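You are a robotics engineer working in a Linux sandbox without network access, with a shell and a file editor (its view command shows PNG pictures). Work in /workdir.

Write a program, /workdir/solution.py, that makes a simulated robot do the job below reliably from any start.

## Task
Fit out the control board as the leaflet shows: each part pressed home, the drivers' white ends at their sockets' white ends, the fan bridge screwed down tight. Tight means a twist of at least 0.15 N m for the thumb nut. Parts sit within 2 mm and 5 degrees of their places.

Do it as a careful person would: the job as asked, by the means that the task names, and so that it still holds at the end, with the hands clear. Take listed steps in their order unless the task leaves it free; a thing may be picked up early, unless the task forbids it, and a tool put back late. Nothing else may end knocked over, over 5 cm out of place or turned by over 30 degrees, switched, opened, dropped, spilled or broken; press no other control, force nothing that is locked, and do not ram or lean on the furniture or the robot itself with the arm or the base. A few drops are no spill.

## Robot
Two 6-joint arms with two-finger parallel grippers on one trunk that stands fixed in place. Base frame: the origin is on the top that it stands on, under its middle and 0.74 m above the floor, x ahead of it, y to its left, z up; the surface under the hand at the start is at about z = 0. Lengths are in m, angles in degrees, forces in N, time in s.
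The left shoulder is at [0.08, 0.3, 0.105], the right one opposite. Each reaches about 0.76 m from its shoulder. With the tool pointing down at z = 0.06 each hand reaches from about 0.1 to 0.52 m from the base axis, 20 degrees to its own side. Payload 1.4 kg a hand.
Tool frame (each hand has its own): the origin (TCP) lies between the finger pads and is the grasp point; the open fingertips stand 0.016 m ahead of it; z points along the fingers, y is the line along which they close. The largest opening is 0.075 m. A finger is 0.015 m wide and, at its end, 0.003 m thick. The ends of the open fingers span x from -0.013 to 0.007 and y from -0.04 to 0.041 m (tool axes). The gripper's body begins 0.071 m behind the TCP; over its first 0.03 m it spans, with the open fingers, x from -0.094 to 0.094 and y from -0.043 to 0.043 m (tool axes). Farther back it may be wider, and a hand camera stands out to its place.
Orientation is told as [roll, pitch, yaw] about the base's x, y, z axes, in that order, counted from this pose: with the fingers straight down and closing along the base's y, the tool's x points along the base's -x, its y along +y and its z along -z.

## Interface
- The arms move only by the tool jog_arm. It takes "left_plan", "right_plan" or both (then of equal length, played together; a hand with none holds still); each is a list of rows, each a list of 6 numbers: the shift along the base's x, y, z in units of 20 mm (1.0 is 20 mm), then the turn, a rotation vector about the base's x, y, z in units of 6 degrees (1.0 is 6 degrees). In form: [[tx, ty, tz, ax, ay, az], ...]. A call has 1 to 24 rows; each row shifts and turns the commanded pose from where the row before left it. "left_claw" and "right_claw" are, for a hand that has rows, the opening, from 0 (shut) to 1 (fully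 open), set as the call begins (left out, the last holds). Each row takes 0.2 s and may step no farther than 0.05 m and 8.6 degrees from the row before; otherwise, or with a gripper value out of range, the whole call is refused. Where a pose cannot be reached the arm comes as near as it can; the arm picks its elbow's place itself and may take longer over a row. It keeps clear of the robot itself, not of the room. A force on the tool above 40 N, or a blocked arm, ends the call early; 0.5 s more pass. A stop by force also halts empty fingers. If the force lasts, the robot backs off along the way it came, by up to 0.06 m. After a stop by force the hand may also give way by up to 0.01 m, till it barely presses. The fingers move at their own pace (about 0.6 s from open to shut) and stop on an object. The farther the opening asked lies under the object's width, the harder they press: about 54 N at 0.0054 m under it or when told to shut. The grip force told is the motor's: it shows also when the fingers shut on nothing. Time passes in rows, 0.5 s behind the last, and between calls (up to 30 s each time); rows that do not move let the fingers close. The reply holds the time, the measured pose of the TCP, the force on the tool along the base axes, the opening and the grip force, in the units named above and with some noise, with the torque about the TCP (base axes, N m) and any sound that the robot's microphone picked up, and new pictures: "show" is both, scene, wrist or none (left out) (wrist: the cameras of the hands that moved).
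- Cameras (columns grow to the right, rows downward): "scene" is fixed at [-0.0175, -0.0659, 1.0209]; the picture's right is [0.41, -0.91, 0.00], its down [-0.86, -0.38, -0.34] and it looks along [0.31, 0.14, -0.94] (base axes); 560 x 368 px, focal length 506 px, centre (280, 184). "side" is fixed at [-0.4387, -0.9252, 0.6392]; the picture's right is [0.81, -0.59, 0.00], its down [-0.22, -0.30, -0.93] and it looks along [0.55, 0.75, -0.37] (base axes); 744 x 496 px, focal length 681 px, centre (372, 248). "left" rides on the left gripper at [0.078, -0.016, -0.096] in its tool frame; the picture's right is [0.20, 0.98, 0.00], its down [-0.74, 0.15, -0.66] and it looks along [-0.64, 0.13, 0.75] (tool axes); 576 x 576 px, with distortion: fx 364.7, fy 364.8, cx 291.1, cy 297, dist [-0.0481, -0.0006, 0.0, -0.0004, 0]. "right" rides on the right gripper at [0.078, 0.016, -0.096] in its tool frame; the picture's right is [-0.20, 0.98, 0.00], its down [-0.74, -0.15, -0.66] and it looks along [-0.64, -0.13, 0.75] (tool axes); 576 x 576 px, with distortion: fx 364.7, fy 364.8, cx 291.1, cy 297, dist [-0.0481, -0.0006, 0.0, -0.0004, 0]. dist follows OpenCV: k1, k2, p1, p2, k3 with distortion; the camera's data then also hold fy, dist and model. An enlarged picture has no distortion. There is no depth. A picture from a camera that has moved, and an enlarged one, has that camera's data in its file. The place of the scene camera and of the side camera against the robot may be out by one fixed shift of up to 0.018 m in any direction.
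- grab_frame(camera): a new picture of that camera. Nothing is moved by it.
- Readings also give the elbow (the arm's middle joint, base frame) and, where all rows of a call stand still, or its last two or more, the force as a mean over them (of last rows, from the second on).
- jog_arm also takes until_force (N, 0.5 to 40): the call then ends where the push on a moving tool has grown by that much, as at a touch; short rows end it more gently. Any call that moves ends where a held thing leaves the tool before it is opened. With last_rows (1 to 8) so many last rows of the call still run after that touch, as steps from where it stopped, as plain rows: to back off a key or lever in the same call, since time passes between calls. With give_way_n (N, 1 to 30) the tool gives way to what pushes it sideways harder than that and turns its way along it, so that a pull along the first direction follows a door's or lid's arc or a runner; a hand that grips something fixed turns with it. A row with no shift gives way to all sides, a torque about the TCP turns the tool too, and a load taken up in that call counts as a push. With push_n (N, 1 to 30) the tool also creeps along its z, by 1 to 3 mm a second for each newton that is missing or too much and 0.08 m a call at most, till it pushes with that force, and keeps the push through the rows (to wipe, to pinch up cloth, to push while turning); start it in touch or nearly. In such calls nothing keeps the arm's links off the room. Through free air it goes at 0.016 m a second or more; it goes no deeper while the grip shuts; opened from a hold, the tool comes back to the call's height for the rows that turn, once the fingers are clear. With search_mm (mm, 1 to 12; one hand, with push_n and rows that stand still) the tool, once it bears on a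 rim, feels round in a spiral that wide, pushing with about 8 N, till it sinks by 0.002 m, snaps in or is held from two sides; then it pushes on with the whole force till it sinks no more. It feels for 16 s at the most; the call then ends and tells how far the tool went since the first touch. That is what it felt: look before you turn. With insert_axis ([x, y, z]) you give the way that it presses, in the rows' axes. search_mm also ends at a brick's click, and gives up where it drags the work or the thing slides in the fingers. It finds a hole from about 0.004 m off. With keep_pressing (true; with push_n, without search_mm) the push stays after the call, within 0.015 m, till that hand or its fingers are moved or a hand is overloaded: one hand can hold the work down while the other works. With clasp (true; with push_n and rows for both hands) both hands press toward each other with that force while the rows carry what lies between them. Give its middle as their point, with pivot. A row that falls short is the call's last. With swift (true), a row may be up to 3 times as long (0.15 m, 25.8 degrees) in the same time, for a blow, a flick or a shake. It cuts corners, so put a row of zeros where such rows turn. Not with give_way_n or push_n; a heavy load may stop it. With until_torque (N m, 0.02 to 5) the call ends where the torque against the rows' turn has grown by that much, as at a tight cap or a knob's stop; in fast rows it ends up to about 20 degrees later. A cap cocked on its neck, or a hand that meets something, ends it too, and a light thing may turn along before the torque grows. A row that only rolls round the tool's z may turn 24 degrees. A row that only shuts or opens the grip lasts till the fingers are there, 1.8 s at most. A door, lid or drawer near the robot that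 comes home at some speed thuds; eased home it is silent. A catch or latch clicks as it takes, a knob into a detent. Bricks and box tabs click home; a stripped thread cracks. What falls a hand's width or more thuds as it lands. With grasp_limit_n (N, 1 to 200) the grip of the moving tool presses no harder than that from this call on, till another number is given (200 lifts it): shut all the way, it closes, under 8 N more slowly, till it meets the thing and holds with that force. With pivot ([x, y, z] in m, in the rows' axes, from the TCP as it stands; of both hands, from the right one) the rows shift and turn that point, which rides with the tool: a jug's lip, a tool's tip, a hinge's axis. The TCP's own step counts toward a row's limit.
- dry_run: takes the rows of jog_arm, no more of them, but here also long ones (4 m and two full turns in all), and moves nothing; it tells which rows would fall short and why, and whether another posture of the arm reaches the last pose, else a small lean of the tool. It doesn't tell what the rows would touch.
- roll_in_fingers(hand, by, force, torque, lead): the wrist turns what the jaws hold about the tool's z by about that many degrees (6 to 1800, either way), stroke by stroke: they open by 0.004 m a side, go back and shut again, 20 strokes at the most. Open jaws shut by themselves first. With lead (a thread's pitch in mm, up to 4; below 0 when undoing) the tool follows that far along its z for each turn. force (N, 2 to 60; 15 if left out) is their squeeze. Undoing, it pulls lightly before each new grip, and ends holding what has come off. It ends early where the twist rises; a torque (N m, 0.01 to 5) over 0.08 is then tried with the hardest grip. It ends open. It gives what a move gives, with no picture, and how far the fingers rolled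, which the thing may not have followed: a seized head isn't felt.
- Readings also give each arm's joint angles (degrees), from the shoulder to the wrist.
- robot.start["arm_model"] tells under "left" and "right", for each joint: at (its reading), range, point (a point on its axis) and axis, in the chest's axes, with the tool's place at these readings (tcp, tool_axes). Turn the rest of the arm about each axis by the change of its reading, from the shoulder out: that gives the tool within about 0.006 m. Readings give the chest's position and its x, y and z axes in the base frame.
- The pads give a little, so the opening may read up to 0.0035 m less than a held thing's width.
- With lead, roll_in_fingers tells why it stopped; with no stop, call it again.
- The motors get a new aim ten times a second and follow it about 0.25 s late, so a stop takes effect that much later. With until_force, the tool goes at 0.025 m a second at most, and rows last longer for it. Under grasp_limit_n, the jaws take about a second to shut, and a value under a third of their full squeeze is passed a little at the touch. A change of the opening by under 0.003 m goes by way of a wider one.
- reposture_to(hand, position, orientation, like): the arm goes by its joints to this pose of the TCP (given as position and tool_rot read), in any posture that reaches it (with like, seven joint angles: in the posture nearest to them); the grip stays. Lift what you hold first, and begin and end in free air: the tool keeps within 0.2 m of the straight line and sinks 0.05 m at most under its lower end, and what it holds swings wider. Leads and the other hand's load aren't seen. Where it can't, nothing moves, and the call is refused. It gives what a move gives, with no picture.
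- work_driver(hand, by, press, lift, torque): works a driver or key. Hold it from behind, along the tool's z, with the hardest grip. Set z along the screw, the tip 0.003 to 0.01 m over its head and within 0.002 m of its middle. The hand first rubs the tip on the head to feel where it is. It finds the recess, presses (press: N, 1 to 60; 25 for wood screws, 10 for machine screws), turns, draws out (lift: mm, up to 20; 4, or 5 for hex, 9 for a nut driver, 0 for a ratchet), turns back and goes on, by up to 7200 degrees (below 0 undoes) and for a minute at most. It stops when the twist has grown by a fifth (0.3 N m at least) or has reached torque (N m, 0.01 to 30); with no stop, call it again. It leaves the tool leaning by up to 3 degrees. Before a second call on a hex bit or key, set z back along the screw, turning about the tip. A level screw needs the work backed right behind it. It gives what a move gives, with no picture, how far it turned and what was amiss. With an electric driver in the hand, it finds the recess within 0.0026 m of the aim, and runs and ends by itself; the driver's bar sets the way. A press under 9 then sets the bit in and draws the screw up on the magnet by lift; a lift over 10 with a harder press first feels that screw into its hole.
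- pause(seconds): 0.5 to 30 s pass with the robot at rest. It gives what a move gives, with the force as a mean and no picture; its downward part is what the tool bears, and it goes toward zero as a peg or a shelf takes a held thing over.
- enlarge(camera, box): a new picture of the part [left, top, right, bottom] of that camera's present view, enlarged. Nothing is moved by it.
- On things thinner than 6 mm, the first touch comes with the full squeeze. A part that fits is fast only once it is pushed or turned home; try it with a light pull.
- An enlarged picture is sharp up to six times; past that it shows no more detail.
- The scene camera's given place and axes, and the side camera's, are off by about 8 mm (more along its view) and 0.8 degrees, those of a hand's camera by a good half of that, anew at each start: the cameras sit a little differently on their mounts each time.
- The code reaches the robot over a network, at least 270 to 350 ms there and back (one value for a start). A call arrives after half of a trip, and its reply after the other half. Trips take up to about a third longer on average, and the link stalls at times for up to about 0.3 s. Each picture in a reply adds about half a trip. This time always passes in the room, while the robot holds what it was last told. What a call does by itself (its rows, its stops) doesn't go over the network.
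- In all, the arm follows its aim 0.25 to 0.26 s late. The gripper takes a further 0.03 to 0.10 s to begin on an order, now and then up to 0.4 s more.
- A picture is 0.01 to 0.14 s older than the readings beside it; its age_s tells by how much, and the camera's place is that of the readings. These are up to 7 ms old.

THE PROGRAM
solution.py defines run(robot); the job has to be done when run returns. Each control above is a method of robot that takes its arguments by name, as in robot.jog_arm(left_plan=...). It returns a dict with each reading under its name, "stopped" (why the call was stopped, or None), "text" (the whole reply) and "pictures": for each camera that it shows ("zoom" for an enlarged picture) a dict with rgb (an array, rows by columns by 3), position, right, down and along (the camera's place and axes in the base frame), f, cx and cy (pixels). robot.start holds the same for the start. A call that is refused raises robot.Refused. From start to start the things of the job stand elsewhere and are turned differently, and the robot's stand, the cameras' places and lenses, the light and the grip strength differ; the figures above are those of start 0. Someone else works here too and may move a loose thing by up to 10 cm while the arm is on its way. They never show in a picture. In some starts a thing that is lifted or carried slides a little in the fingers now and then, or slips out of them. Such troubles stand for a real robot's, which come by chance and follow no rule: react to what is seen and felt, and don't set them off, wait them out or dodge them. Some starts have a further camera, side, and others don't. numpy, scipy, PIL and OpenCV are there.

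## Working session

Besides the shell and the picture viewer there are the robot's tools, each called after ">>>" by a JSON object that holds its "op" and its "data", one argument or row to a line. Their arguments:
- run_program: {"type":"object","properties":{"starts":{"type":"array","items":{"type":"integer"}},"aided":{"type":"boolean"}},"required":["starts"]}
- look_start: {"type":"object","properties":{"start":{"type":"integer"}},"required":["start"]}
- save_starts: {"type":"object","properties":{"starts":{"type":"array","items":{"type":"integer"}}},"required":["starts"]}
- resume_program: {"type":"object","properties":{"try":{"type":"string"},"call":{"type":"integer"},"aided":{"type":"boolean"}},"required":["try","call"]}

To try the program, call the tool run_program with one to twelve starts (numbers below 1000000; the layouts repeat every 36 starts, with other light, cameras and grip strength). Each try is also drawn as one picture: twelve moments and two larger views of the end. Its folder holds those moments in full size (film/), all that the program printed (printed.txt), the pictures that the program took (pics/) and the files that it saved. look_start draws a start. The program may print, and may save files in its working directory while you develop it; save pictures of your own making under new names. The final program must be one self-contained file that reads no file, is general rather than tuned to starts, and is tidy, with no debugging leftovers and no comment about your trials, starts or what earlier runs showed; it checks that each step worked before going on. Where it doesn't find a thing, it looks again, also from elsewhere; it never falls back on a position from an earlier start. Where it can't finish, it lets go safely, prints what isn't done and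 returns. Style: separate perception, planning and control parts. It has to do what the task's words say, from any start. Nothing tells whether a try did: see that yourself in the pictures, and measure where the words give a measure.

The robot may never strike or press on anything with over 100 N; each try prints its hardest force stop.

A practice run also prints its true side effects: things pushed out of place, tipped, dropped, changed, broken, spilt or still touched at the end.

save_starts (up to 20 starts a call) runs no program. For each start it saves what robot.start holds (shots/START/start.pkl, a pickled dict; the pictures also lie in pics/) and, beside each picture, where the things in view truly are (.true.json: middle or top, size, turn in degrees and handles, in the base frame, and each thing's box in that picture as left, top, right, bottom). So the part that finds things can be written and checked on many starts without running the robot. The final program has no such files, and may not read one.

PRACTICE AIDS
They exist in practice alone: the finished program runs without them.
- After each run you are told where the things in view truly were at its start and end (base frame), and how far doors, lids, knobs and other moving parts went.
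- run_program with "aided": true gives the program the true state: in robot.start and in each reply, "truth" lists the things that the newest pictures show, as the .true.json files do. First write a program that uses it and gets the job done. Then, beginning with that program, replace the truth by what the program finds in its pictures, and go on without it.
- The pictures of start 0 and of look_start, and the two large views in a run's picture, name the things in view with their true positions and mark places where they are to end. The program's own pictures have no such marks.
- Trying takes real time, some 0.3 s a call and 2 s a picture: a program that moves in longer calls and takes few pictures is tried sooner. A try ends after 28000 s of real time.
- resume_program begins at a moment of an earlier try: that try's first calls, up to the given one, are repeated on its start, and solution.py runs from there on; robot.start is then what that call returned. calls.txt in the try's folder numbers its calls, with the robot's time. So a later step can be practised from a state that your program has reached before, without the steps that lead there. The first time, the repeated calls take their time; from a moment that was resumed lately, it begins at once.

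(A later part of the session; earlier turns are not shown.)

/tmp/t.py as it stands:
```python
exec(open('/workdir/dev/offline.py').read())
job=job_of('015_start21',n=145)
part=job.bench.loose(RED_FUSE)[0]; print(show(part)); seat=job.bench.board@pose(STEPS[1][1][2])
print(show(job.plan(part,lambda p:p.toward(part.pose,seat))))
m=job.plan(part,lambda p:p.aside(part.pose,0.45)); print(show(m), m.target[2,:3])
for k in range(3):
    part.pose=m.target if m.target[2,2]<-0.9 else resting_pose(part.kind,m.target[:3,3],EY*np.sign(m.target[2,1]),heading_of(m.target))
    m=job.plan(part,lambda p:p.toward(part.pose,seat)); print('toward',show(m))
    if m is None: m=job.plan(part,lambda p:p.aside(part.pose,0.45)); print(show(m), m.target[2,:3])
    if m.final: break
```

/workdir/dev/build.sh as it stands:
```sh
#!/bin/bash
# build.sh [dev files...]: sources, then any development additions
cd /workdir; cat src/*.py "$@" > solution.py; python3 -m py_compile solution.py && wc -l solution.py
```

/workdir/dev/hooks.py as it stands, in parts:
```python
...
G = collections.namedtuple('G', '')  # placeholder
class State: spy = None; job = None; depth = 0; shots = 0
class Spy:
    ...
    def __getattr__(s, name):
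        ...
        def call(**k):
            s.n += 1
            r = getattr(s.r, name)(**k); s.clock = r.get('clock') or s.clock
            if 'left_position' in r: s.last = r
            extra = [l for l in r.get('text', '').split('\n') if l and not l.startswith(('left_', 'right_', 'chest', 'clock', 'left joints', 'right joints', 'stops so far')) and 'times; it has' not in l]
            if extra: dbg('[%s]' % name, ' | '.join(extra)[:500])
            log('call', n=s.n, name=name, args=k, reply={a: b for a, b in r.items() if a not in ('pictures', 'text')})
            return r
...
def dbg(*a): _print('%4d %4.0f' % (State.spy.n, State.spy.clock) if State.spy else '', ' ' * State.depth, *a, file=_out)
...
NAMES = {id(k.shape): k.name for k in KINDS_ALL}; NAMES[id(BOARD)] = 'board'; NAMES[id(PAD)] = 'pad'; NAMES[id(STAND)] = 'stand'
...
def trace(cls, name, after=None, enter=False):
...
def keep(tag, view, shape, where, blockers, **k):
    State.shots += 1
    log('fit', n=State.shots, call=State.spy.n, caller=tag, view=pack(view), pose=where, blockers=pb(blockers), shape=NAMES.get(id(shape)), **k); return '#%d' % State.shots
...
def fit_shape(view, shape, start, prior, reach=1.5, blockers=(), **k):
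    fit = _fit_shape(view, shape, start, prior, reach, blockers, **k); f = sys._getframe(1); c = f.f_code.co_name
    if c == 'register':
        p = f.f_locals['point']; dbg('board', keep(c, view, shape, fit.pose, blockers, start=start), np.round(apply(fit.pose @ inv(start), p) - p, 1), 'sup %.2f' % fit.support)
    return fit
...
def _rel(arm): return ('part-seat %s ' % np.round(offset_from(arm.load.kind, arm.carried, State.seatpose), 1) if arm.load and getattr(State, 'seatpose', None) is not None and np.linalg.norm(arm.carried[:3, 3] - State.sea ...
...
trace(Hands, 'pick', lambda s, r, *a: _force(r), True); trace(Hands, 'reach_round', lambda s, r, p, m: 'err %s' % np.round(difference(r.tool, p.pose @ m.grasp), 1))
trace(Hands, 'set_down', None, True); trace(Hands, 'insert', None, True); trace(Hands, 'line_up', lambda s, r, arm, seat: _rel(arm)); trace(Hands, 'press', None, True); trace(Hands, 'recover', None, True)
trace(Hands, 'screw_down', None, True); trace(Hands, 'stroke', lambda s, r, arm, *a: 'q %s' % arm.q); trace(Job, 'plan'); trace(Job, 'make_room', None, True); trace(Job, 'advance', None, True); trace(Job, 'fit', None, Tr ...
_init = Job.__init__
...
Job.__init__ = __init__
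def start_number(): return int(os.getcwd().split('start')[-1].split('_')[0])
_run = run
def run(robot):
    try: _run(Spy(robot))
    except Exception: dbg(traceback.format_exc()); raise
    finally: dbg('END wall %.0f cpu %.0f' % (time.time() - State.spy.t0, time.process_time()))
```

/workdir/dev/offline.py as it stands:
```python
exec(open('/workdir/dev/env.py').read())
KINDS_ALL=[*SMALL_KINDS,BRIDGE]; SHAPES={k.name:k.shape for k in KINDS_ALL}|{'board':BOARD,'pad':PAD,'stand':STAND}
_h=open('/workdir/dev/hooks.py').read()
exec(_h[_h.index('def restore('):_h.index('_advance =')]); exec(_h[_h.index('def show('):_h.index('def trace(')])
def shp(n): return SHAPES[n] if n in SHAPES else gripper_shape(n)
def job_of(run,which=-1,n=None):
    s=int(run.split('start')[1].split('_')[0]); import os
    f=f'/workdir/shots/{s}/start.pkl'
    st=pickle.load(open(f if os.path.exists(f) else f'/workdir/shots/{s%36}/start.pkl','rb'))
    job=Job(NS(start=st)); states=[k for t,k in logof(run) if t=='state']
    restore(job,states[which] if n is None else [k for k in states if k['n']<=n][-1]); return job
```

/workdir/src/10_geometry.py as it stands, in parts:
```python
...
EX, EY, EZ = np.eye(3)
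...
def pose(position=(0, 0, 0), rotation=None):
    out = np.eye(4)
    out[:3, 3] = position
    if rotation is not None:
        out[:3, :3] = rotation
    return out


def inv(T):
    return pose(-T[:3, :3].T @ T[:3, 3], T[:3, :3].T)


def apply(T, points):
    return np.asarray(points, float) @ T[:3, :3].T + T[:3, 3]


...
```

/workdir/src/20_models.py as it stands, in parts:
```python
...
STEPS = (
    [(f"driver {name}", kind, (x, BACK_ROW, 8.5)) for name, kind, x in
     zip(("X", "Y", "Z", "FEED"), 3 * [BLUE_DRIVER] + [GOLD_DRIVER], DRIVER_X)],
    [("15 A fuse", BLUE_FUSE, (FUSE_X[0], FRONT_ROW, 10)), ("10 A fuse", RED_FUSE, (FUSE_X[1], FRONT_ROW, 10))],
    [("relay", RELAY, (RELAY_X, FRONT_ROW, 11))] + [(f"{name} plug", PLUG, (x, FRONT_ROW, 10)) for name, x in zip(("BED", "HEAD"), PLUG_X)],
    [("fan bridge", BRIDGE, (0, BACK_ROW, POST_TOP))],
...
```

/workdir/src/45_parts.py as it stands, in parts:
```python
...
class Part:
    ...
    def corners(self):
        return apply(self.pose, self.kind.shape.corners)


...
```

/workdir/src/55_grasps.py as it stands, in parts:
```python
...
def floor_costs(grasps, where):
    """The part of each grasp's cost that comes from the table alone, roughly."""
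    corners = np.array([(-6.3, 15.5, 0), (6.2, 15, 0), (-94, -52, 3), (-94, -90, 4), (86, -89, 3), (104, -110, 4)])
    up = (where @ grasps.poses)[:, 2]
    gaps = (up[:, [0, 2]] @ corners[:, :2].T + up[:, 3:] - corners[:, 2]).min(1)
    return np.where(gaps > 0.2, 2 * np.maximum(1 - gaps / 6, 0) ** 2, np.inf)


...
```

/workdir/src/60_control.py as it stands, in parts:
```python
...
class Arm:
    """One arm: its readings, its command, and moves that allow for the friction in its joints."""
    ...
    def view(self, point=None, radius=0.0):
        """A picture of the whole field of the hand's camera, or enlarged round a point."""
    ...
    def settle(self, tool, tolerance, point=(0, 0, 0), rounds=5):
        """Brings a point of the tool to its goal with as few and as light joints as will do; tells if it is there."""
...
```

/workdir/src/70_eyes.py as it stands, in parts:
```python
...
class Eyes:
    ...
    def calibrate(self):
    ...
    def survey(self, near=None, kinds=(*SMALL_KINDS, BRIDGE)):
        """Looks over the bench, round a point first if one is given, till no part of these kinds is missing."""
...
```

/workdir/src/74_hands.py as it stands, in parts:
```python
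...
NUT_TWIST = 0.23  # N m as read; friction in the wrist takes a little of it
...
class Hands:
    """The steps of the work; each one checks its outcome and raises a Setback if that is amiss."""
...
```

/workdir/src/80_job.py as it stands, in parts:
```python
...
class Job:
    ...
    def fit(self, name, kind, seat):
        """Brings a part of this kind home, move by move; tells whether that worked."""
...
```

```bash
cd /workdir && python3 - <<'EOF'
def sub(path, a, b, count=1):
    s=open(path).read(); assert a in s, (path, a); open(path,'w').write(s.replace(a,b,count))
sub('src/55_grasps.py','''    corners = np.array([(-6.3, 15.5, 0), (6.2, 15, 0), (-94, -52, 3), (-94, -90, 4), (86, -89, 3), (104, -110, 4)])
    up = (where @ grasps.poses)[:, 2]
    gaps = (up[:, [0, 2]] @ corners[:, :2].T + up[:, 3:] - corners[:, 2]).min(1)
''','''    x, y, z, margin = np.array([(-6.3, 8, 15.5, 0), (6.2, 8, 15, 0), (-94, 28, -52, 3), (-94, 45, -90, 4),
                                (86, 27, -89, 3), (104, 27, -110, 4)]).T
    up = (where @ grasps.poses)[:, 2, :, None]
    gaps = (up[:, 0] * x - np.abs(up[:, 1]) * (y + grasps.widths[:, None] / 2) + up[:, 2] * z + up[:, 3] - margin).min(1)
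''')
EOF
python3 /tmp/t.py
```

```text
red fuse@[294. 128.  10.] up[-0.  0. -1.]
None
Move(10.2 L w5+11 lean 1>0 [310. 330.] up[ 0.  0. -1.] org[-2.  -0.   8.8]) [ 0.  0. -1.]
toward None
Move(13.2 L w19+11 lean -45>21 [310. 327.] up[ 0. -1. -0.] org[-2.4  0.  10.6]) [ 0.   -0.91 -0.41]
toward Move(21.4 L w19+11 lean 0>0 [158.  92.] up[0. 1. 0.] org[ 6.2  0.  15. ])
toward Move(8.0 L w19+11 lean 35>-55 final up[0. 0. 1.] org[-0.9  0.  17.1])
```

```bash
cd /workdir && sed -i 's/(-6.3, 8, 15.5, 0), (6.2, 8, 15, 0)/(-6.3, 5, 15.5, 0), (6.2, 5, 15, 0)/' src/55_grasps.py && python3 - <<'EOF'
s=open('/workdir/dev/hooks.py').read()
s=s.replace("class State: spy = None;","class TimeUp(Exception): pass\nclass State: cap = 3000; over = 0; spy = None;")
s=s.replace("""            s.n += 1
""","""            s.n += 1
            if s.clock > State.cap:
                State.over += 1
                if State.over == 1 or State.over > 40: raise TimeUp()
""")
s=s.replace("    except Exception: dbg(traceback.format_exc()); raise","    except TimeUp: dbg('TIME UP')\n    except Exception: dbg(traceback.format_exc()); raise")
s=s.replace("def start_number()","""_follow = Arm.follow
def follow(self, way, *a, **k):
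    _follow(self, way, *a, **k)
    if k.get('force'): State.twists.append('%.2f/%.1f' % (self.torque[2], (self.aim - self.q)[5]))
Arm.follow = follow
_stroke = Hands.stroke
def stroke(self, arm, *a):
    State.twists = []
    try: return _stroke(self, arm, *a)
    finally: dbg('twists', ' '.join(State.twists))
Hands.stroke = stroke
def start_number()""")
s=s.replace("trace(Hands, 'stroke', lambda s, r, arm, *a: 'q %s' % arm.q); ","")
s=s.replace("trace(Hands, 'line_up', lambda s, r, arm, seat: _rel(arm))","trace(Hands, 'line_up', lambda s, r, arm, seat: _rel(arm) + ' q3 %.0f' % arm.q[2])")
s=s.replace("dbg('board', keep(c, view, shape, fit.pose, blockers, start=start), np.round(apply(fit.pose @ inv(start), p) - p, 1), 'sup %.2f' % fit.support)","dbg(NAMES[id(shape)], keep(c, view, shape, fit.pose, blockers, start=start), np.round(apply(fit.pose @ inv(start), p) - p, 1), 'sup %.2f n %d' % (fit.support, fit.points))")
open('/workdir/dev/hooks.py','w').write(s)
EOF
cat > dev/e5.py <<'EOF'
ONLY = {1: (3, 4), 2: (3, 4), 24: (0,), 18: (0,)}
State.cap = 1400
def carry_out(self):
    self.eyes.calibrate(); self.eyes.survey()
    for k in ONLY[start_number()]:
        for name, kind, place in STEPS[k]: self.fit(name, kind, self.bench.board @ pose(place))
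Job.carry_out = carry_out
def nut_truth():
    tr = State.truth['things'] if isinstance(State.truth, dict) else State.truth
    return [(t['centre'], t['yaw']) for t in tr if 'nut' in t['name']]
State.truth = None
_ga = Spy.__getattr__
def __getattr__(s, name):
    f = _ga(s, name)
    def call(**k):
        r = f(**k)
        if r.get('truth'): State.truth = r['truth']
        return r
    return call
Spy.__getattr__ = __getattr__
_stroke2 = Hands.stroke
def stroke(self, arm, tools, opening, n):
    global NUT_TWIST
    try: dbg('truth', nut_truth())
    except Exception as e: dbg('truth?', repr(e), str(State.truth)[:600])
    r = _stroke2(self, arm, tools, opening, n)
    if r and start_number() == 2 and not getattr(State, 'cracked', 0):
        State.cracked = 1; keep, NUT_TWIST = NUT_TWIST, 9
        try:
            for _ in range(2):
                arm.view(); dbg('EXTRA truth', nut_truth()); arm.settle(tools[0], (0.6, 0.6, 1.5, 1.5, 1.5, 5), EZ * 7, rounds=3)
                _stroke2(self, arm, tools[:26], opening, 5)
            arm.view(); dbg('EXTRA truth', nut_truth())
        finally: NUT_TWIST = keep
    return r
Hands.stroke = stroke
EOF
dev/build.sh dev/hooks.py dev/e5.py
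```

```text
2662 solution.py
```

>>> {"op": "run_program", "data": {
  "starts": [1,2,24,18],
  "aided": true
}}

```text
start 1: the program ran to its end; ended at 994 s after 409 calls; force stops 0; side effects: none; picture: runs/018_start1/film.png
truly, at the start (base frame, m): fan bridge middle [0.417, 0.223, 0.008], turned -91.0 degrees; stepper driver middle [0.363, 0.326, 0.012], turned -123.0 degrees; stepper driver middle [0.165, 0.182, 0.017], turned -71.0 degrees; stepper driver middle [0.236, 0.225, 0.017], turned -33.0 degrees; stepper driver middle [0.337, 0.165, 0.012], turned -98.0 degrees; terminal plug middle [0.407, -0.206, 0.012], turned -2.0 degrees; terminal plug middle [0.252, -0.122, 0.012], turned 5.0 degrees; blade fuse middle [0.378, -0.15, 0.002], turned -152.0 degrees; blade fuse middle [0.379, -0.266, 0.002], turned 146.0 degrees; plug-in relay middle [0.25, -0.032, 0.017], turned -152.0 degrees; thumb nut middle [0.279, 0.089, 0.011], turned -145.0 degrees; thumb nut middle [0.371, -0.337, 0.011], turned -145.0 degrees; parts stand middle [0.29, -0.23, 0.008], turned -90.0 degrees; magnifying glass middle [0.57, 0.33, 0.009], turned 176.0 degrees; turntable platter middle [0.408, 0.465, 0.018], turned 20.0 degrees; scrap tray middle [0.275, -0.42, 0.014], turned -90.0 degrees
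truly, at the end (base frame, m): fan bridge middle [0.378, -0.014, 0.054], turned -90.0 degrees; stepper driver middle [0.363, 0.326, 0.012], turned -123.0 degrees; stepper driver middle [0.165, 0.182, 0.017], turned -71.0 degrees; stepper driver middle [0.236, 0.225, 0.017], turned -33.0 degrees; stepper driver middle [0.337, 0.165, 0.012], turned -98.0 degrees; terminal plug middle [0.407, -0.206, 0.012], turned -2.0 degrees; terminal plug middle [0.252, -0.122, 0.012], turned 5.0 degrees; blade fuse middle [0.378, -0.15, 0.002], turned -152.0 degrees; blade fuse middle [0.379, -0.266, 0.002], turned 146.0 degrees; plug-in relay middle [0.25, -0.032, 0.017], turned -152.0 degrees; thumb nut middle [0.377, 0.061, 0.063], turned -163.0 degrees; thumb nut middle [0.377, -0.091, 0.063], turned -133.0 degrees; planet gear middle [0.258, 0.401, 0.007], turned -24.0 degrees; scrap tray middle [0.275, -0.42, 0.014], turned -90.0 degrees; planet gear middle [0.276, 0.476, 0.007], turned -46.0 degrees; new hotend middle [0.268, -0.527, 0.011], turned -96.0 degrees
Not done: driver X, driver Y, driver Z, driver FEED, 15 A fuse, 10 A fuse, relay, BED plug, HEAD plug, fan bridge, left nut, right nut

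start 2: the program ran to its end; ended at 1283 s after 529 calls; force stops 0; side effects: none; picture: runs/018_start2/film.png
truly, at the start (base frame, m): fan bridge middle [0.407, 0.245, 0.008], turned -91.0 degrees; stepper driver middle [0.308, 0.214, 0.017], turned 20.0 degrees; stepper driver middle [0.194, 0.064, 0.012], turned 119.0 degrees; stepper driver middle [0.097, 0.167, 0.012], turned 101.0 degrees; stepper driver middle [0.345, 0.193, 0.017], turned -66.0 degrees; terminal plug middle [0.213, 0.003, 0.012], turned -8.0 degrees; terminal plug middle [0.426, -0.195, 0.012], turned 45.0 degrees; blade fuse middle [0.222, -0.097, 0.002], turned -54.0 degrees; blade fuse middle [0.246, 0.062, 0.002], turned -14.0 degrees; plug-in relay middle [0.143, -0.214, 0.017], turned 30.0 degrees; thumb nut middle [0.428, -0.281, 0.011], turned 135.0 degrees; thumb nut middle [0.408, -0.123, 0.011], turned 88.0 degrees; antistatic pad middle [0.31, 0.234, 0.003], turned -93.0 degrees; parts stand middle [0.29, -0.23, 0.008], turned -90.0 degrees; magnifying glass middle [0.57, 0.33, 0.009], turned 176.0 degrees; turntable platter middle [0.408, 0.465, 0.018], turned 20.0 degrees
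truly, at the end (base frame, m): fan bridge middle [0.376, -0.015, 0.054], turned 90.0 degrees; stepper driver middle [0.308, 0.214, 0.017], turned 20.0 degrees; stepper driver middle [0.194, 0.064, 0.012], turned 119.0 degrees; stepper driver middle [0.097, 0.167, 0.012], turned 101.0 degrees; stepper driver middle [0.345, 0.193, 0.017], turned -66.0 degrees; terminal plug middle [0.213, 0.003, 0.012], turned -8.0 degrees; terminal plug middle [0.426, -0.195, 0.012], turned 45.0 degrees; blade fuse middle [0.222, -0.097, 0.002], turned -54.0 degrees; blade fuse middle [0.246, 0.062, 0.002], turned -14.0 degrees; plug-in relay middle [0.143, -0.214, 0.017], turned 30.0 degrees; thumb nut middle [0.377, -0.091, 0.063], turned -45.0 degrees; thumb nut middle [0.377, 0.061, 0.063], turned 36.0 degrees; scrap tray middle [0.275, -0.42, 0.014], turned -90.0 degrees; planet gear middle [0.258, 0.401, 0.007], turned -24.0 degrees; new hotend middle [0.268, -0.527, 0.011], turned -96.0 degrees; turntable platter middle [0.408, 0.465, 0.018], turned 20.0 degrees
Not done: driver X, driver Y, driver Z, driver FEED, 15 A fuse, 10 A fuse, relay, BED plug, HEAD plug, fan bridge, left nut, right nut

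start 24: the program ran to its end; ended at 1239 s after 575 calls; force stops 0; side effects: none; picture: runs/018_start24/film.png
truly, at the start (base frame, m): fan bridge middle [0.344, 0.236, 0.008], turned -95.0 degrees; stepper driver middle [0.237, 0.189, 0.017], turned 15.0 degrees; stepper driver middle [0.168, 0.16, 0.017], turned 179.0 degrees; stepper driver middle [0.139, 0.239, 0.012], turned -106.0 degrees; stepper driver middle [0.289, 0.025, 0.018], turned -4.0 degrees; terminal plug middle [0.241, -0.107, 0.012], turned 99.0 degrees; terminal plug middle [0.375, -0.154, 0.012], turned -106.0 degrees; blade fuse middle [0.185, 0.062, 0.002], turned 93.0 degrees; blade fuse middle [0.165, -0.029, 0.002], turned 104.0 degrees; plug-in relay middle [0.412, -0.288, 0.017], turned -152.0 degrees; thumb nut middle [0.425, -0.158, 0.011], turned 90.0 degrees; thumb nut middle [0.186, -0.074, 0.011], turned 98.0 degrees; parts stand middle [0.29, -0.23, 0.008], turned -90.0 degrees; magnifying glass middle [0.57, 0.33, 0.009], turned 176.0 degrees; turntable platter middle [0.408, 0.465, 0.018], turned 20.0 degrees; planet gear middle [0.258, 0.401, 0.007], turned -24.0 degrees
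truly, at the end (base frame, m): fan bridge middle [0.344, 0.236, 0.008], turned -95.0 degrees; stepper driver middle [0.237, 0.189, 0.017], turned 15.0 degrees; stepper driver middle [0.377, 0.03, 0.029], turned -89.0 degrees; stepper driver middle [0.377, 0.0, 0.03], turned -91.0 degrees; stepper driver middle [0.377, -0.06, 0.03], turned -92.0 degrees; terminal plug middle [0.241, -0.107, 0.012], turned 99.0 degrees; terminal plug middle [0.375, -0.154, 0.012], turned -106.0 degrees; blade fuse middle [0.185, 0.062, 0.002], turned 93.0 degrees; blade fuse middle [0.165, -0.029, 0.002], turned 104.0 degrees; plug-in relay middle [0.412, -0.288, 0.017], turned -152.0 degrees; thumb nut middle [0.425, -0.158, 0.011], turned 90.0 degrees; thumb nut middle [0.186, -0.074, 0.011], turned 98.0 degrees; scrap tray middle [0.275, -0.42, 0.014], turned -90.0 degrees; planet gear middle [0.258, 0.401, 0.007], turned -24.0 degrees; new hotend middle [0.268, -0.527, 0.011], turned -96.0 degrees; turntable platter middle [0.408, 0.465, 0.018], turned 20.0 degrees
Not done: driver X, driver Y, driver Z, driver FEED, 15 A fuse, 10 A fuse, relay, BED plug, HEAD plug, fan bridge, left nut, right nut

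start 18: the program crashed; ended at 744 s after 354 calls; force stops 4, the hardest at 46 N; side effects: none; picture: runs/018_start18/film.png
truly, at the start (base frame, m): fan bridge middle [0.384, 0.22, 0.008], turned -98.0 degrees; stepper driver middle [0.309, 0.255, 0.014], turned -119.0 degrees; stepper driver middle [0.177, 0.091, 0.012], turned 118.0 degrees; stepper driver middle [0.234, 0.175, 0.017], turned -58.0 degrees; stepper driver middle [0.348, 0.065, 0.018], turned 43.0 degrees; terminal plug middle [0.445, -0.041, 0.009], turned 174.0 degrees; terminal plug middle [0.291, -0.332, 0.012], turned 8.0 degrees; blade fuse middle [0.25, -0.101, 0.002], turned 96.0 degrees; blade fuse middle [0.522, -0.257, 0.002], turned 106.0 degrees; plug-in relay middle [0.45, -0.156, 0.017], turned 107.0 degrees; thumb nut middle [0.396, -0.147, 0.011], turned -106.0 degrees; thumb nut middle [0.228, -0.029, 0.011], turned -15.0 degrees; parts stand middle [0.29, -0.23, 0.008], turned -90.0 degrees; magnifying glass middle [0.57, 0.33, 0.009], turned 176.0 degrees; antistatic pad middle [0.248, 0.235, 0.003], turned -90.0 degrees; turntable platter middle [0.408, 0.465, 0.018], turned 20.0 degrees
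truly, at the end (base frame, m): fan bridge middle [0.384, 0.22, 0.008], turned -98.0 degrees; stepper driver middle [0.377, -0.03, 0.03], turned -91.0 degrees; stepper driver middle [0.377, 0.0, 0.029], turned -89.0 degrees; stepper driver middle [0.377, 0.03, 0.03], turned -89.0 degrees; stepper driver middle [0.333, 0.074, 0.018], turned 9.0 degrees; terminal plug middle [0.445, -0.041, 0.009], turned 174.0 degrees; terminal plug middle [0.291, -0.332, 0.012], turned 8.0 degrees; blade fuse middle [0.25, -0.101, 0.002], turned 96.0 degrees; blade fuse middle [0.522, -0.257, 0.002], turned 106.0 degrees; plug-in relay middle [0.45, -0.156, 0.017], turned 107.0 degrees; thumb nut middle [0.396, -0.147, 0.011], turned -106.0 degrees; thumb nut middle [0.228, -0.029, 0.011], turned -15.0 degrees; scrap tray middle [0.275, -0.42, 0.014], turned -90.0 degrees; new hotend middle [0.268, -0.527, 0.011], turned -96.0 degrees; antistatic pad middle [0.248, 0.235, 0.003], turned -90.0 degrees; extruder body middle [0.301, -0.635, 0.022], turned -90.0 degrees
 = seat; log('state', **snapshot(self)); return _advance(self, part, seat)
                                                                  ~~~~~~~~^^^^^^^^^^^^^^^^^^
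  File "solution.py", line 2413, in advance
    self.eyes.inspect(part)
    ~~~~~~~~~~~~~~~~~^^^^^^
  File "solution.py", line 2034, in inspect
    raise Setback(f"the {part.kind.name} is not where it was")
<run_path>.Setback: the gold driver is not where it was

During handling of the above exception, another exception occurred:

Traceback (most recent call last):
  File "solution.py", line 2481, in run
    job.carry_out()
    ~~~~~~~~~~~~~^^
  File "solution.py", line 2632, in carry_out
    for name, kind, place in STEPS[k]: self.fit(name, kind, self.bench.board @ pose(place))
                                       ~~~~~~~~^^^^^^^^^^^^^^^^^^^^^^^^^^^^^^^^^^^^^^^^^^^^
  File "solution.py", line 2547, in g
    try: r = f(self, *a, **k)
             ~^^^^^^^^^^^^^^^
  File "solution.py", line 2406, in fit
    self.hands.recover()
    ~~~~~~~~~~~~~~~~~~^^
  File "solution.py", line 2547, in g
    try: r = f(self, *a, **k)
             ~^^^^^^^^^^^^^^^
  File "solution.py", line 2341, in recover
    self.back_off(arm)
    ~~~~~~~~~~~~~^^^^^
  File "solution.py", line 2327, in back_off
    self.eyes.lose(arm.load, arm.carried[:3, 3])
    ~~~~~~~~~~~~~~^^^^^^^^^^^^^^^^^^^^^^^^^^^^^^
  File "solution.py", line 2040, in lose
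    self.bench.parts.remove(part)
    ~~~~~~~~~~~~~~~~~~~~~~~^^^^^^
ValueError: list.remove(x): x not in list

During handling of the above exception, another exception occurred:

Traceback (most recent call last):
  File "solution.py", line 2623, in run
    try: _run(Spy(robot))
         ~~~~^^^^^^^^^^^^
  File "solution.py", line 2485, in run
    job.hands.recover()
    ~~~~~~~~~~~~~~~~~^^
  File "solution.py", line 2547, in g
    try: r = f(self, *a, **k)
             ~^^^^^^^^^^^^^^^
  File "solution.py", line 2341, in recover
    self.back_off(arm)
    ~~~~~~~~~~~~~^^^^^
  File "solution.py", line 2327, in back_off
    self.eyes.lose(arm.load, arm.carried[:3, 3])
    ~~~~~~~~~~~~~~^^^^^^^^^^^^^^^^^^^^^^^^^^^^^^
  File "solution.py", line 2040, in lose
    self.bench.parts.remove(part)
    ~~~~~~~~~~~~~~~~~~~~~~~^^^^^^
ValueError: list.remove(x): x not in list
```

```bash
cd /workdir; grep -h "twists\|truth\|SETBACK\|PRINT\|heard\|check_seat\|line_up\|END\|fit " runs/018_start2/debug.txt | sed 's/check_seat.*->/seat/' | cut -c1-190 | head -100
```

```text
 105  276  > fit fan bridge fan bridge [395.    3.7  46.6]
 109  287      refit #39 [-0.5  0.4 -0.4  0.   0.1  0. ] sup 0.82
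 130  327     line_up left [395.    3.7  46.6] -> None part-seat [ 0.3  0.5 14.4  0.1 -0.4  0.1] F[ 3.4 -2.3  1.8] gap 42.9 q3 66 
 140  341    seat [-0.13 -0.4   0.57 -0.03  0.24 -0.04]  
 140  341  fit -> True  
 140  341  > fit left nut thumb nut [392.3  79.6  50.6]
 145  355   SETBACK in advance thumb nut@[ 425. -106.   17.] up[-0.  0.  1.] [392.3  79.6  50.6] : the thumb nut is not where it was
 145  355   PRINT left nut: the thumb nut is not where it was; trying again
 154  371   SETBACK in advance thumb nut@[ 430. -109.   11.] up[ 0. -0.  1.] [392.3  79.6  50.6] : the thumb nut is not where it was
 154  371   PRINT left nut: the thumb nut is not where it was; trying again
 165  401      refit #60 [-0.3  1.8 -2.5 -0.1  0.2 -0.1] sup 0.60
 184  435     line_up left [392.3  79.6  50.6] -> None part-seat [ 0.2 -0.  12.7  0.6 -1.  -5.7] F[-2.7  1.  -1. ] gap 21.2 q3 97 
 193  448    seat [-0.23  0.16  5.83 -0.46  0.38  0.47]  
 195  454     seat [ 0.09  0.4   5.65  0.48  0.23 -0.38]  
 197  460     truth [([0.428, -0.281, 0.011], 135.0), ([0.377, 0.061, 0.067], 113.0)]
 203  481     twists 0.03/-0.3
 204  481     seat [ 0.07 -0.32  5.35 -0.65  0.22 -0.09]  
 207  487     truth [([0.428, -0.281, 0.011], 135.0), ([0.377, 0.061, 0.067], -120.0)]
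 213  508     twists 0.00/-0.4
 214  508     seat [ 0.06 -0.2   4.72 -0.57  0.12  0.34]  
 215  510     truth [([0.428, -0.281, 0.011], 135.0), ([0.377, 0.061, 0.066], 8.0)]
 221  532     twists 0.04/-0.5
 222  532     seat [ 0.11 -0.21  4.28 -0.7   0.09  0.36]  
 223  534     truth [([0.428, -0.281, 0.011], 135.0), ([0.377, 0.061, 0.066], 134.0)]
 229  556     twists 0.04/-0.2
 230  556     seat [ 0.14 -0.19  3.8  -0.59  0.09 -0.21]  
 232  560     truth [([0.428, -0.281, 0.011], 135.0), ([0.377, 0.061, 0.065], -101.0)]
 238  582     twists 0.03/-0.3
 239  582     seat [ 0.18 -0.21  3.27 -0.58 -0.05  0.23]  
 242  588     truth [([0.428, -0.281, 0.011], 135.0), ([0.377, 0.061, 0.065], 26.0)]
 248  609     twists -0.02/-0.6
 249  609     seat [ 0.14 -0.29  2.75 -0.62  0.05 -0.06]  
 252  615     truth [([0.428, -0.281, 0.011], 135.0), ([0.377, 0.061, 0.064], 152.0)]
 264  650     twists 0.00/-0.6 0.03/-0.6 0.06/-1.0 -0.01/-0.5 -0.02/-0.6 0.03/-0.6 -0.03/-0.4 0.07/-0.5
 265  650     seat [ 0.05 -0.19  2.18 -0.63  0.13  0.19]  
 268  656     truth [([0.428, -0.281, 0.011], 135.0), ([0.377, 0.061, 0.064], -80.0)]
 280  691     twists 0.02/-0.4 0.02/-0.6 0.06/-0.6 0.02/-0.6 -0.01/-0.7 -0.01/-0.4 -0.01/0.0 0.05/-0.1
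 281  691     seat [ 0.13 -0.22  1.66 -0.61  0.04 -0.03]  
 284  697     truth [([0.428, -0.281, 0.011], 135.0), ([0.377, 0.061, 0.063], 44.0)]
 296  732     twists 0.05/-0.3 0.01/-0.6 0.06/-1.0 0.07/-0.9 0.02/-0.6 0.00/-0.5 0.04/-0.5 0.04/-0.3
 297  732     seat [ 0.1  -0.13  1.19 -0.54 -0.34 -0.65]  
 300  738     truth [([0.428, -0.281, 0.011], 135.0), ([0.377, 0.061, 0.063], 170.0)]
 309  762     twists 0.07/-0.3 0.06/-1.1 0.20/-2.2 0.32/-3.0 0.60/-4.5
 310  762     EXTRA truth [([0.428, -0.281, 0.011], 135.0), ([0.377, 0.061, 0.063], 43.0)]
 318  779     SETBACK in jog ([33.34 40.6  62.69 79.25 87.1  24.82] [33.79 40.51 62.84 79.55 86.95 20.82] [34.48 42.15 61.27 79.88 86.84 14.65]) None : the left arm stopped early: stopped in
 319  781     twists 0.40/-2.6 0.50/-3.7 0.35/-3.3
 319  781   PRINT left nut: the left arm stopped early: stopped in row 5 (left hand): the held thing left the tool; the commanded pose is now the measured one; trying again
 326  794     seat [-0.    0.27  1.03  0.48  0.32  0.24]  
 329  801     truth [([0.428, -0.281, 0.011], 135.0), ([0.377, 0.061, 0.063], 36.0)]
 334  813     SETBACK in jog ([35.23 32.59 75.54 67.63 90.69 25.31] [35.52 32.44 75.72 68.08 89.88 21.33] [35.95 32.43 75.71 68.3  88.99 15.09]) None : the left arm stopped early: stopped in
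 335  814     twists 0.29/-1.7 0.16/-1.8 0.40/-2.6
 335  814   PRINT left nut: the left arm stopped early: stopped in row 5 (left hand): the held thing left the tool; the commanded pose is now the measured one; trying again
 342  827     seat [ 0.12 -0.59  1.41 -0.13  0.08  0.43]  
 344  833     truth [([0.428, -0.281, 0.011], 135.0), ([0.377, 0.061, 0.063], 34.0)]
 349  845     twists 0.45/-3.0 0.46/-2.8
 350  845     seat [ 0.2  -0.39  1.22  0.    1.   -0.42]  
 351  848  fit -> True  
 351  848  > fit right nut thumb nut [397.7 -72.3  50.6]
 356  861      refit #105 [-0.2  1.1 -2.5  0.1 -0.2  0. ] sup 0.68
 383  908     line_up right [397.7 -72.3  50.6] -> None part-seat [ 0.7  0.2 10.8  0.7 -0.5 -2.8] F[3.7 2.6 0.9] gap 21.2 q3 70 
 391  919    seat [-0.08  0.13  5.66  0.83 -0.03  0.53]  
 393  923     seat [ 0.16 -0.16  6.18  0.58 -0.34 -0.01]  
 397  932     truth [([0.377, -0.091, 0.067], -136.0), ([0.377, 0.061, 0.063], 32.0)]
 403  952     twists -0.04/-0.9
 404  952     seat [ 0.29 -0.14  5.5   0.5  -0.45 -0.04]  
 407  958     truth [([0.377, -0.091, 0.067], -12.0), ([0.377, 0.061, 0.063], 32.0)]
 413  980     twists -0.02/-0.7
 414  980     seat [ 0.25 -0.45  5.14  0.06 -0.24  0.3 ]  
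 417  986     truth [([0.377, -0.091, 0.066], 117.0), ([0.377, 0.061, 0.063], 33.0)]
 423 1007     twists -0.01/-0.4
 424 1007     seat [ 0.24 -0.24  4.48  0.28 -0.31  0.11]  
 426 1011     truth [([0.377, -0.091, 0.066], -112.0), ([0.377, 0.061, 0.063], 33.0)]
 432 1032     twists -0.02/-0.4
 433 1032     seat [ 0.27 -0.52  4.13 -0.01 -0.18 -0.22]  
 436 1038     truth [([0.377, -0.091, 0.065], 17.0), ([0.377, 0.061, 0.062], 33.0)]
 442 1059     twists 0.00/-0.2
 443 1059     seat [ 0.25 -0.18  3.44  0.41 -0.44  0.43]  
 446 1065     truth [([0.377, -0.091, 0.065], 147.0), ([0.377, 0.061, 0.062], 33.0)]
 452 1086     twists -0.05/0.1
 453 1086     seat [ 0.29 -0.29  2.99  0.24 -0.35  0.55]  
 456 1092     truth [([0.377, -0.091, 0.064], -80.0), ([0.377, 0.061, 0.062], 33.0)]
 462 1114     twists 0.05/0.0
 463 1114     seat [ 0.25 -0.6   2.68 -0.08 -0.05 -0.4 ]  
 466 1120     truth [([0.377, -0.091, 0.064], 49.0), ([0.377, 0.061, 0.062], 34.0)]
 478 1155     twists 0.09/-0.0 0.01/0.1 0.01/0.3 0.05/0.1 0.05/0.4 0.03/-0.0 0.00/-0.1 -0.02/-0.1
 479 1155     seat [ 0.31 -0.43  2.05  0.12 -0.34  0.67]  
 482 1161     truth [([0.377, -0.091, 0.063], 177.0), ([0.377, 0.061, 0.062], 34.0)]
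 494 1196     twists 0.01/0.2 0.04/0.1 0.07/0.1 0.11/0.2 0.01/-0.0 -0.09/-0.0 0.03/-0.2 0.00/-0.1
 495 1196     seat [ 0.26 -0.61  1.69 -0.08 -0.09 -0.47]  
 498 1202     truth [([0.377, -0.091, 0.063], -41.0), ([0.377, 0.061, 0.062], 35.0)]
 510 1236     twists 0.08/0.2 0.07/0.1 0.05/0.2 0.02/0.3 0.06/0.3 0.05/0.2 0.12/0.2 0.07/0.4
 511 1236     seat [ 0.26 -0.53  1.2   0.03 -0.09 -0.37]  
 514 1243     truth [([0.377, -0.091, 0.062], 95.0), ([0.377, 0.061, 0.062], 36.0)]
 524 1271     twists 0.10/0.6 0.18/1.1 0.24/1.4 0.14/1.1 0.47/2.9 0.62/3.1
 525 1271     seat [ 0.03 -0.4   0.74 -0.05  0.13 -1.07]  
 526 1274  fit -> True  
 529 1283  PRINT Not done: driver X, driver Y, driver Z, driver FEED, 15 A fuse, 10 A fuse, relay, BED plug, HEAD plug, fan bridge, left nut, right nut
 529 1283  END wall 1750 cpu 111
```

```bash
cd /workdir && grep -h "SETBACK\|PRINT\|heard\|line_up\|END\|fit \|twists" runs/018_start1/debug.txt | cut -c1-170 | grep -v "twists [-0-9./]*$" | head -40; echo; grep -n "" runs/018_start2/debug.txt | sed -n '/fit left nut/,/refit #60/p' | cut -c1-170
```

```text
  72  186  > fit fan bridge fan bridge [381.3 -12.2  46.6]
  77  201      refit #21 [ 1.2 -0.7  0.3 -0.3 -0.2  0.1] sup 0.88
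 112  258     line_up left [381.3 -12.2  46.6] -> None part-seat [ 0.1 -0.  15.1 -1.1  1.1  0.1] F[ 2.8 -3.2  0.2] gap 42.9 q3 65 
 120  270  fit -> True  
 120  270  > fit left nut thumb nut [380.2  63.8  50.6]
 124  285      refit #38 [ 0.8 -0.4 -0.5 -0.5 -0.1 -0. ] sup 0.74
 138  308     line_up left [380.2  63.8  50.6] -> None part-seat [ 0.3 -0.3 12.3 -0.6 -0.4 -0.5] F[ 1.5 -1.  -0.5] gap 21.4 q3 64 
 219  522     twists 0.02/-0.3 -0.07/-0.3 0.06/-0.0 0.08/-0.4 -0.02/-0.3 0.04/-0.4 0.06/-0.8 0.06/-0.2
 232  558     twists 0.07/-0.4 0.00/-0.2 -0.02/-0.2 0.02/-0.5 0.09/-0.3 0.05/-0.5 0.01/-0.1 0.07/-0.5
 246  595     twists 0.02/-0.1 0.02/-0.9 0.00/-0.7 0.06/-0.6 0.03/-0.2 0.02/-0.2 0.06/-0.6 0.01/-0.7
 259  624     twists 0.00/-0.3 0.04/-0.9 0.14/-1.6 0.41/-3.0 0.48/-3.8
 261  627  fit -> True  
 261  627  > fit right nut thumb nut [382.4 -88.2  50.6]
 266  643      refit #73 [ 0.5  0.6  0.7 -0.1 -0.7 -0.3] sup 0.71
 284  673     line_up right [382.4 -88.2  50.6] -> None part-seat [-0.1  0.4 12.8  0.2  1.2  6.2] F[-4.1 -2.5 -1.8] gap 21.4 q3 67 
 374  909     twists 0.05/0.1 0.07/0.3 0.06/0.5 0.09/0.1 -0.01/0.2 0.02/0.0 -0.06/-0.2 0.03/0.0
 390  948     twists 0.04/0.4 0.02/0.5 0.00/0.7 0.05/0.3 -0.03/-0.0 0.00/-0.1 -0.05/-0.0 0.04/0.3
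 404  982     twists -0.03/-0.3 0.05/0.4 0.01/0.5 0.12/1.1 0.32/2.1 0.54/3.6
 406  985  fit -> True  
 409  994  PRINT Not done: driver X, driver Y, driver Z, driver FEED, 15 A fuse, 10 A fuse, relay, BED plug, HEAD plug, fan bridge, left nut, right nut
 409  994  END wall 1222 cpu 80

69: 140  341  > fit left nut thumb nut [392.3  79.6  50.6]
70: 140  341   > advance thumb nut@[ 425. -106.   17.] up[-0.  0.  1.] [392.3  79.6  50.6]
71: 143  350    inspect #51 [ 7.9 -2.1 -7.6 -0.3 -0.1 -0.5] sup 0.85
72: 145  355    inspect #52 [ 2.7 -3.5 -7.3 -0.1 -0.3 -0. ] sup 0.80
73: 145  355   SETBACK in advance thumb nut@[ 425. -106.   17.] up[-0.  0.  1.] [392.3  79.6  50.6] : the thumb nut is not where it was
74: 145  355   PRINT left nut: the thumb nut is not where it was; trying again
75: 145  355   > recover 
76: 147  360   > survey [ 425.42 -106.02   17.47] (thumb nut)
77: 149  362    chart #53 [315. -34. 283.]
78: 150  362    identify #54 thumb nut@[ 430. -109.    9.] up[ 0. -0.  1.] ev 96 lead 96 sup 0.86 low -1.7
79: 150  362   survey -> None missing [] fixtures ['board', 'stand', 'pad'] 
80: 150  362   > advance thumb nut@[ 430. -109.   11.] up[ 0. -0.  1.] [392.3  79.6  50.6]
81: 152  366    inspect #55 [ 0.4 -0.8 -1.   0.9  1.1  0.6] sup 0.60
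82: 154  371    inspect #56 [-2.8  2.9 -0.1  1.5  1.3  0.2] sup 0.95
83: 154  371   SETBACK in advance thumb nut@[ 430. -109.   11.] up[ 0. -0.  1.] [392.3  79.6  50.6] : the thumb nut is not where it was
84: 154  371   PRINT left nut: the thumb nut is not where it was; trying again
85: 154  371   > recover 
86: 156  376   > survey [ 430.47 -109.     11.15] (thumb nut)
87: 158  378    chart #57 [ 430. -206.  297.]
88: 159  378    identify #58 thumb nut@[ 430. -106.   13.] up[0. 0. 1.] ev 113 lead 113 sup 0.96 low 1.4
89: 159  378   survey -> None missing [] fixtures ['board', 'stand', 'pad'] 
90: 159  378   > advance thumb nut@[ 430. -106.   11.] up[0. 0. 1.] [392.3  79.6  50.6]
91: 161  384    inspect #59 [ 2.5 -3.9 -1.6 -0.6  0.6 -0.1] sup 0.88
92: 161  384    plan thumb nut@[ 432. -110.   11.] up[-0.  0.  1.]  -> Move(1.2 L w23+11 lean -23>-24 final up[0. 0. 1.] org[ 4.5  0.  23.6])  (cpu 4)
93: 161  384    > pick thumb nut@[ 432. -110.   11.] up[-0.  0.  1.] Move(1.2 L w23+11 lean -23>-24 final up[0. 0. 1.] org[ 4.5  0.  23.6])
94: 165  401      refit #60 [-0.3  1.8 -2.5 -0.1  0.2 -0.1] sup 0.60
```

```bash
cd /workdir && grep -h "SETBACK\|PRINT\|line_up\|END\|> fit \|plan \|identify\|check_seat\|make_room" runs/018_start24/debug.txt | sed 's/plan .*->/plan/; s/check_seat.*->/seat/' | cut -c1-170 | tail -n +13
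```

```text
  66  145   identify #16 red fuse@[321. 191.   8.] up[ 0. -1. -0.] ev -12 lead 8 sup 0.27 low 5.2
  69  163   identify #18 red fuse@[353. 232.   5.] up[0.  1.  0.2] ev 7 lead 18 sup 0.34 low 2.8
  70  163   identify #19 red fuse@[322. 239.   6.] up[-0.3  0.  -1. ] ev 13 lead 1 sup 0.43 low -5.2
  73  172   identify #21 blue fuse@[239. 192.   9.] up[ 0.  -1.   0.3] ev 32 lead 6 sup 0.19 low 6.2
  76  178   identify #23 gold driver@[345. 152.  20.] up[-0.1 -0.   1. ] ev 34 lead 5 sup 0.39 low 7.8
  77  178   identify #24 gold driver@[284.  24.  18.] up[-0. -0.  1.] ev 419 lead 152 sup 0.90 low 6.1
  96  230   identify #33 blue fuse@[243. 185.   9.] up[0.3 0.  0.9] ev -5 lead 13 sup 0.12 low -2.1
 102  247   identify #36 blue fuse@[226. 182.  13.] up[-0.4  0.9  0. ] ev -16 lead 14 sup 0.19 low 8.0
 127  310   identify #47 blue driver@[237. 191.  13.] up[-0.1  0.9  0.4] ev 71 lead 16 sup 0.38 low -0.8
 132  324   identify #50 blue driver@[244. 189.  12.] up[ 1.  -0.   0.2] ev 124 lead 56 sup 0.38 low 2.9
 142  356  > fit driver X blue driver [372.2  28.3  24.1]
 145  363    identify #55 blue driver@[164. 160.  16.] up[0. 0. 1.] ev 350 lead 172 sup 0.90 low 4.2
 145  363    plan Move(1.0 L w15+11 lean -5>-5 final up[0. 0. 1.] org[-1.4 -0.  20.5])  (cpu 5)
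 162  403     line_up left [372.2  28.3  24.1] -> None part-seat [ 0.4 -0.2 11.   0.3 -1.   0.5] F[ 3.6 -1.7  1.3] gap 13.9 q3 71 
 172  419    seat [-0.16 -0.09 -0.33  0.35 -0.26  0.5 ]  
 172  419  > fit driver Y blue driver [371.8  -1.7  24.1]
 174  423    identify #64 blue driver@[137. 240.  12.] up[-0.  0. -1.] ev 334 lead 107 sup 0.90 low 0.0
 174  423    plan None  (cpu 10)
 174  423    plan Move(9.6 L w15+11 lean 30>-36 [425. 241.] up[-0. -1. -0.] org[-0.5  0.   5.9])  
 195  474    identify #68 blue driver@[426. 239.  11.] up[-0. -1. -0.] ev 292 lead 109 sup 0.83 low 0.4
 197  479    identify #69 blue driver@[426. 240.  10.] up[-0. -1. -0.] ev 699 lead 254 sup 0.82 low -0.1
 197  479    plan Move(12.7 L w15+11 lean -3>-5 [192. 325.] up[ 0. -1.  0.] org[ 5.  -0.   9.9])  
 219  528    identify #73 blue driver@[186. 328.  10.] up[-0. -1. -0.] ev 338 lead 194 sup 0.85 low -0.4
 219  528    plan Move(4.1 L w15+11 lean 38>-55 final up[0. 0. 1.] org[ 7.7 -0.  19. ])  
 276  628     SETBACK in line_up left [371.8  -1.7  24.1] : the blue driver could not be lined up
 276  628   PRINT driver Y: the blue driver could not be lined up; trying again
 288  652    identify #91 blue driver@[428. 149.  10.] up[ 0. -1. -0.] ev 364 lead 188 sup 0.74 low -0.1
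 288  652    plan Move(11.1 L w15+11 lean 38>-55 final up[0. 0. 1.] org[ 7.7 -0.  20.5])  
 344  747     SETBACK in line_up left [371.8  -1.7  24.1] : the blue driver could not be lined up
 344  747   PRINT driver Y: the blue driver could not be lined up; trying again
 358  775    identify #109 blue driver@[430. 148.  10.] up[ 0. -1. -0.] ev 363 lead 225 sup 0.74 low -0.2
 358  775    plan Move(12.9 L w15+11 lean 2>5 [225.  -3.] up[ 0. -1.  0.] org[-9.   0.   9.9])  
 384  826    identify #113 blue driver@[220.  -0.  10.] up[-0.  -1.  -0.1] ev 357 lead 216 sup 0.86 low 0.0
 384  826    plan Move(4.4 R w15+11 lean 38>-55 final up[0. 0. 1.] org[ 5.7 -0.  20.5])  
 420  905     line_up right [371.8  -1.7  24.1] -> None part-seat [-0.3  1.1 10.4 -0.6  0.2 -0.2] F[-0.9 -0.5 -0.3] gap 14.2 q3 114 
 430  920    seat [ 0.03  0.06 -0.13 -1.65 -0.03 -0.55]  
 430  920  > fit driver Z blue driver [371.5 -31.7  24.1]
 442  945    identify #133 blue fuse@[229. 194.   7.] up[-0.  1.  0.] ev 29 lead 12 sup 0.23 low 4.2
 445  951    identify #135 blue driver@[233. 188.  17.] up[-0.1  0.   1. ] ev 200 lead 155 sup 0.44 low 4.5
 448  957    identify #137 blue driver@[232. 198.   2.] up[0.9 0.1 0.4] ev 22 lead 33 sup 0.08 low -9.8
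 470 1012    identify #147 blue driver@[237. 191.  16.] up[-0.  -0.2  1. ] ev 65 lead 1 sup 0.29 low 2.3
 473 1018    identify #149 blue driver@[238. 188.  15.] up[ 0.8 -0.   0.6] ev 165 lead 104 sup 0.49 low 2.4
 492 1068    identify #157 blue driver@[241. 200.   7.] up[-0.9 -0.   0.5] ev 115 lead 17 sup 0.32 low -5.0
 497 1078    identify #160 blue fuse@[244. 187.   7.] up[1. 0. 0.] ev 47 lead 4 sup 0.53 low -2.0
 502 1091    identify #163 blue fuse@[251. 191.  12.] up[-1.  0.  0.] ev -6 lead 4 sup 0.08 low 2.0
 504 1097   PRINT driver Z: no blue driver was found
 504 1097  > fit driver FEED gold driver [371.1 -61.7  24.1]
 506 1100    identify #165 gold driver@[283.  23.  18.] up[ 0. -0.  1.] ev 407 lead 119 sup 0.85 low 6.3
 506 1100    plan Move(1.8 R w15+11 lean 0>0 final up[0. 0. 1.] org[-2.  0. 22.])  (cpu 6)
 519 1137     SETBACK in line_up right [371.1 -61.7  24.1] : the gold driver can't be made out in the fingers
 519 1137   PRINT driver FEED: the gold driver can't be made out in the fingers; trying again
 532 1161    identify #170 gold driver@[219.  -1.  11.] up[-0.  0.  1.] ev 348 lead 180 sup 0.83 low -0.5
 532 1161    plan Move(0.9 R w15+11 lean -1>0 final up[0. 0. 1.] org[-2.   0.  20.5])  
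 561 1213     line_up right [371.1 -61.7  24.1] -> None part-seat [ 0.6  0.3 11.9 -0.3 -0.  -1.7] F[-3.9 -2.5 -1.3] gap 14.2 q3 74 
 572 1230    seat [-0.14  0.11  0.14 -1.55  0.09 -1.59]  
 575 1239  PRINT Not done: driver X, driver Y, driver Z, driver FEED, 15 A fuse, 10 A fuse, relay, BED plug, HEAD plug, fan bridge, left nut, right nut
 575 1239  END wall 1637 cpu 197
```

```bash
cd /workdir && cat dev/fits.py; python3 dev/fits.py 018_start24 47 50 135 149 157 147
```

```text
# fits.py run n1 n2 ... : overlay of logged fits
exec(open('/workdir/dev/env.py').read())
K={k.name:k.shape for k in [*SMALL_KINDS,BRIDGE]}|{'board':BOARD,'pad':PAD,'stand':STAND}
def shp(n): return K[n] if n in K else gripper_shape(n)
ims=[]; run=None; L=None; raw=False
for a in sys.argv[1:]:
    if a=='raw': raw=True; continue
    if 'start' in a: run=a; L={k['n']:k for t,k in logof(run) if t=='fit'}; continue
    k=L[int(a)]; v=unpack(k['view']); bl=[(shp(n),w) for n,w in k['blockers']]
    im=draw(v,shp(k['shape']),k['pose'],blockers=bl) if k['caller']!='chart' else bgr(v)
    cv2.putText(im,'%s #%s %s'%(run,a,k['caller']),(4,16),0,.55,(255,255,255)); ims.append(im)
    if raw: ims.append(bgr(v))
c=3 if len(ims)<=6 and not raw else 4
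tile(ims,min(c,len(ims)),'tmp/a.png',1 if len(ims)<=3 else 0.8 if len(ims)<=6 else 0.62)
```

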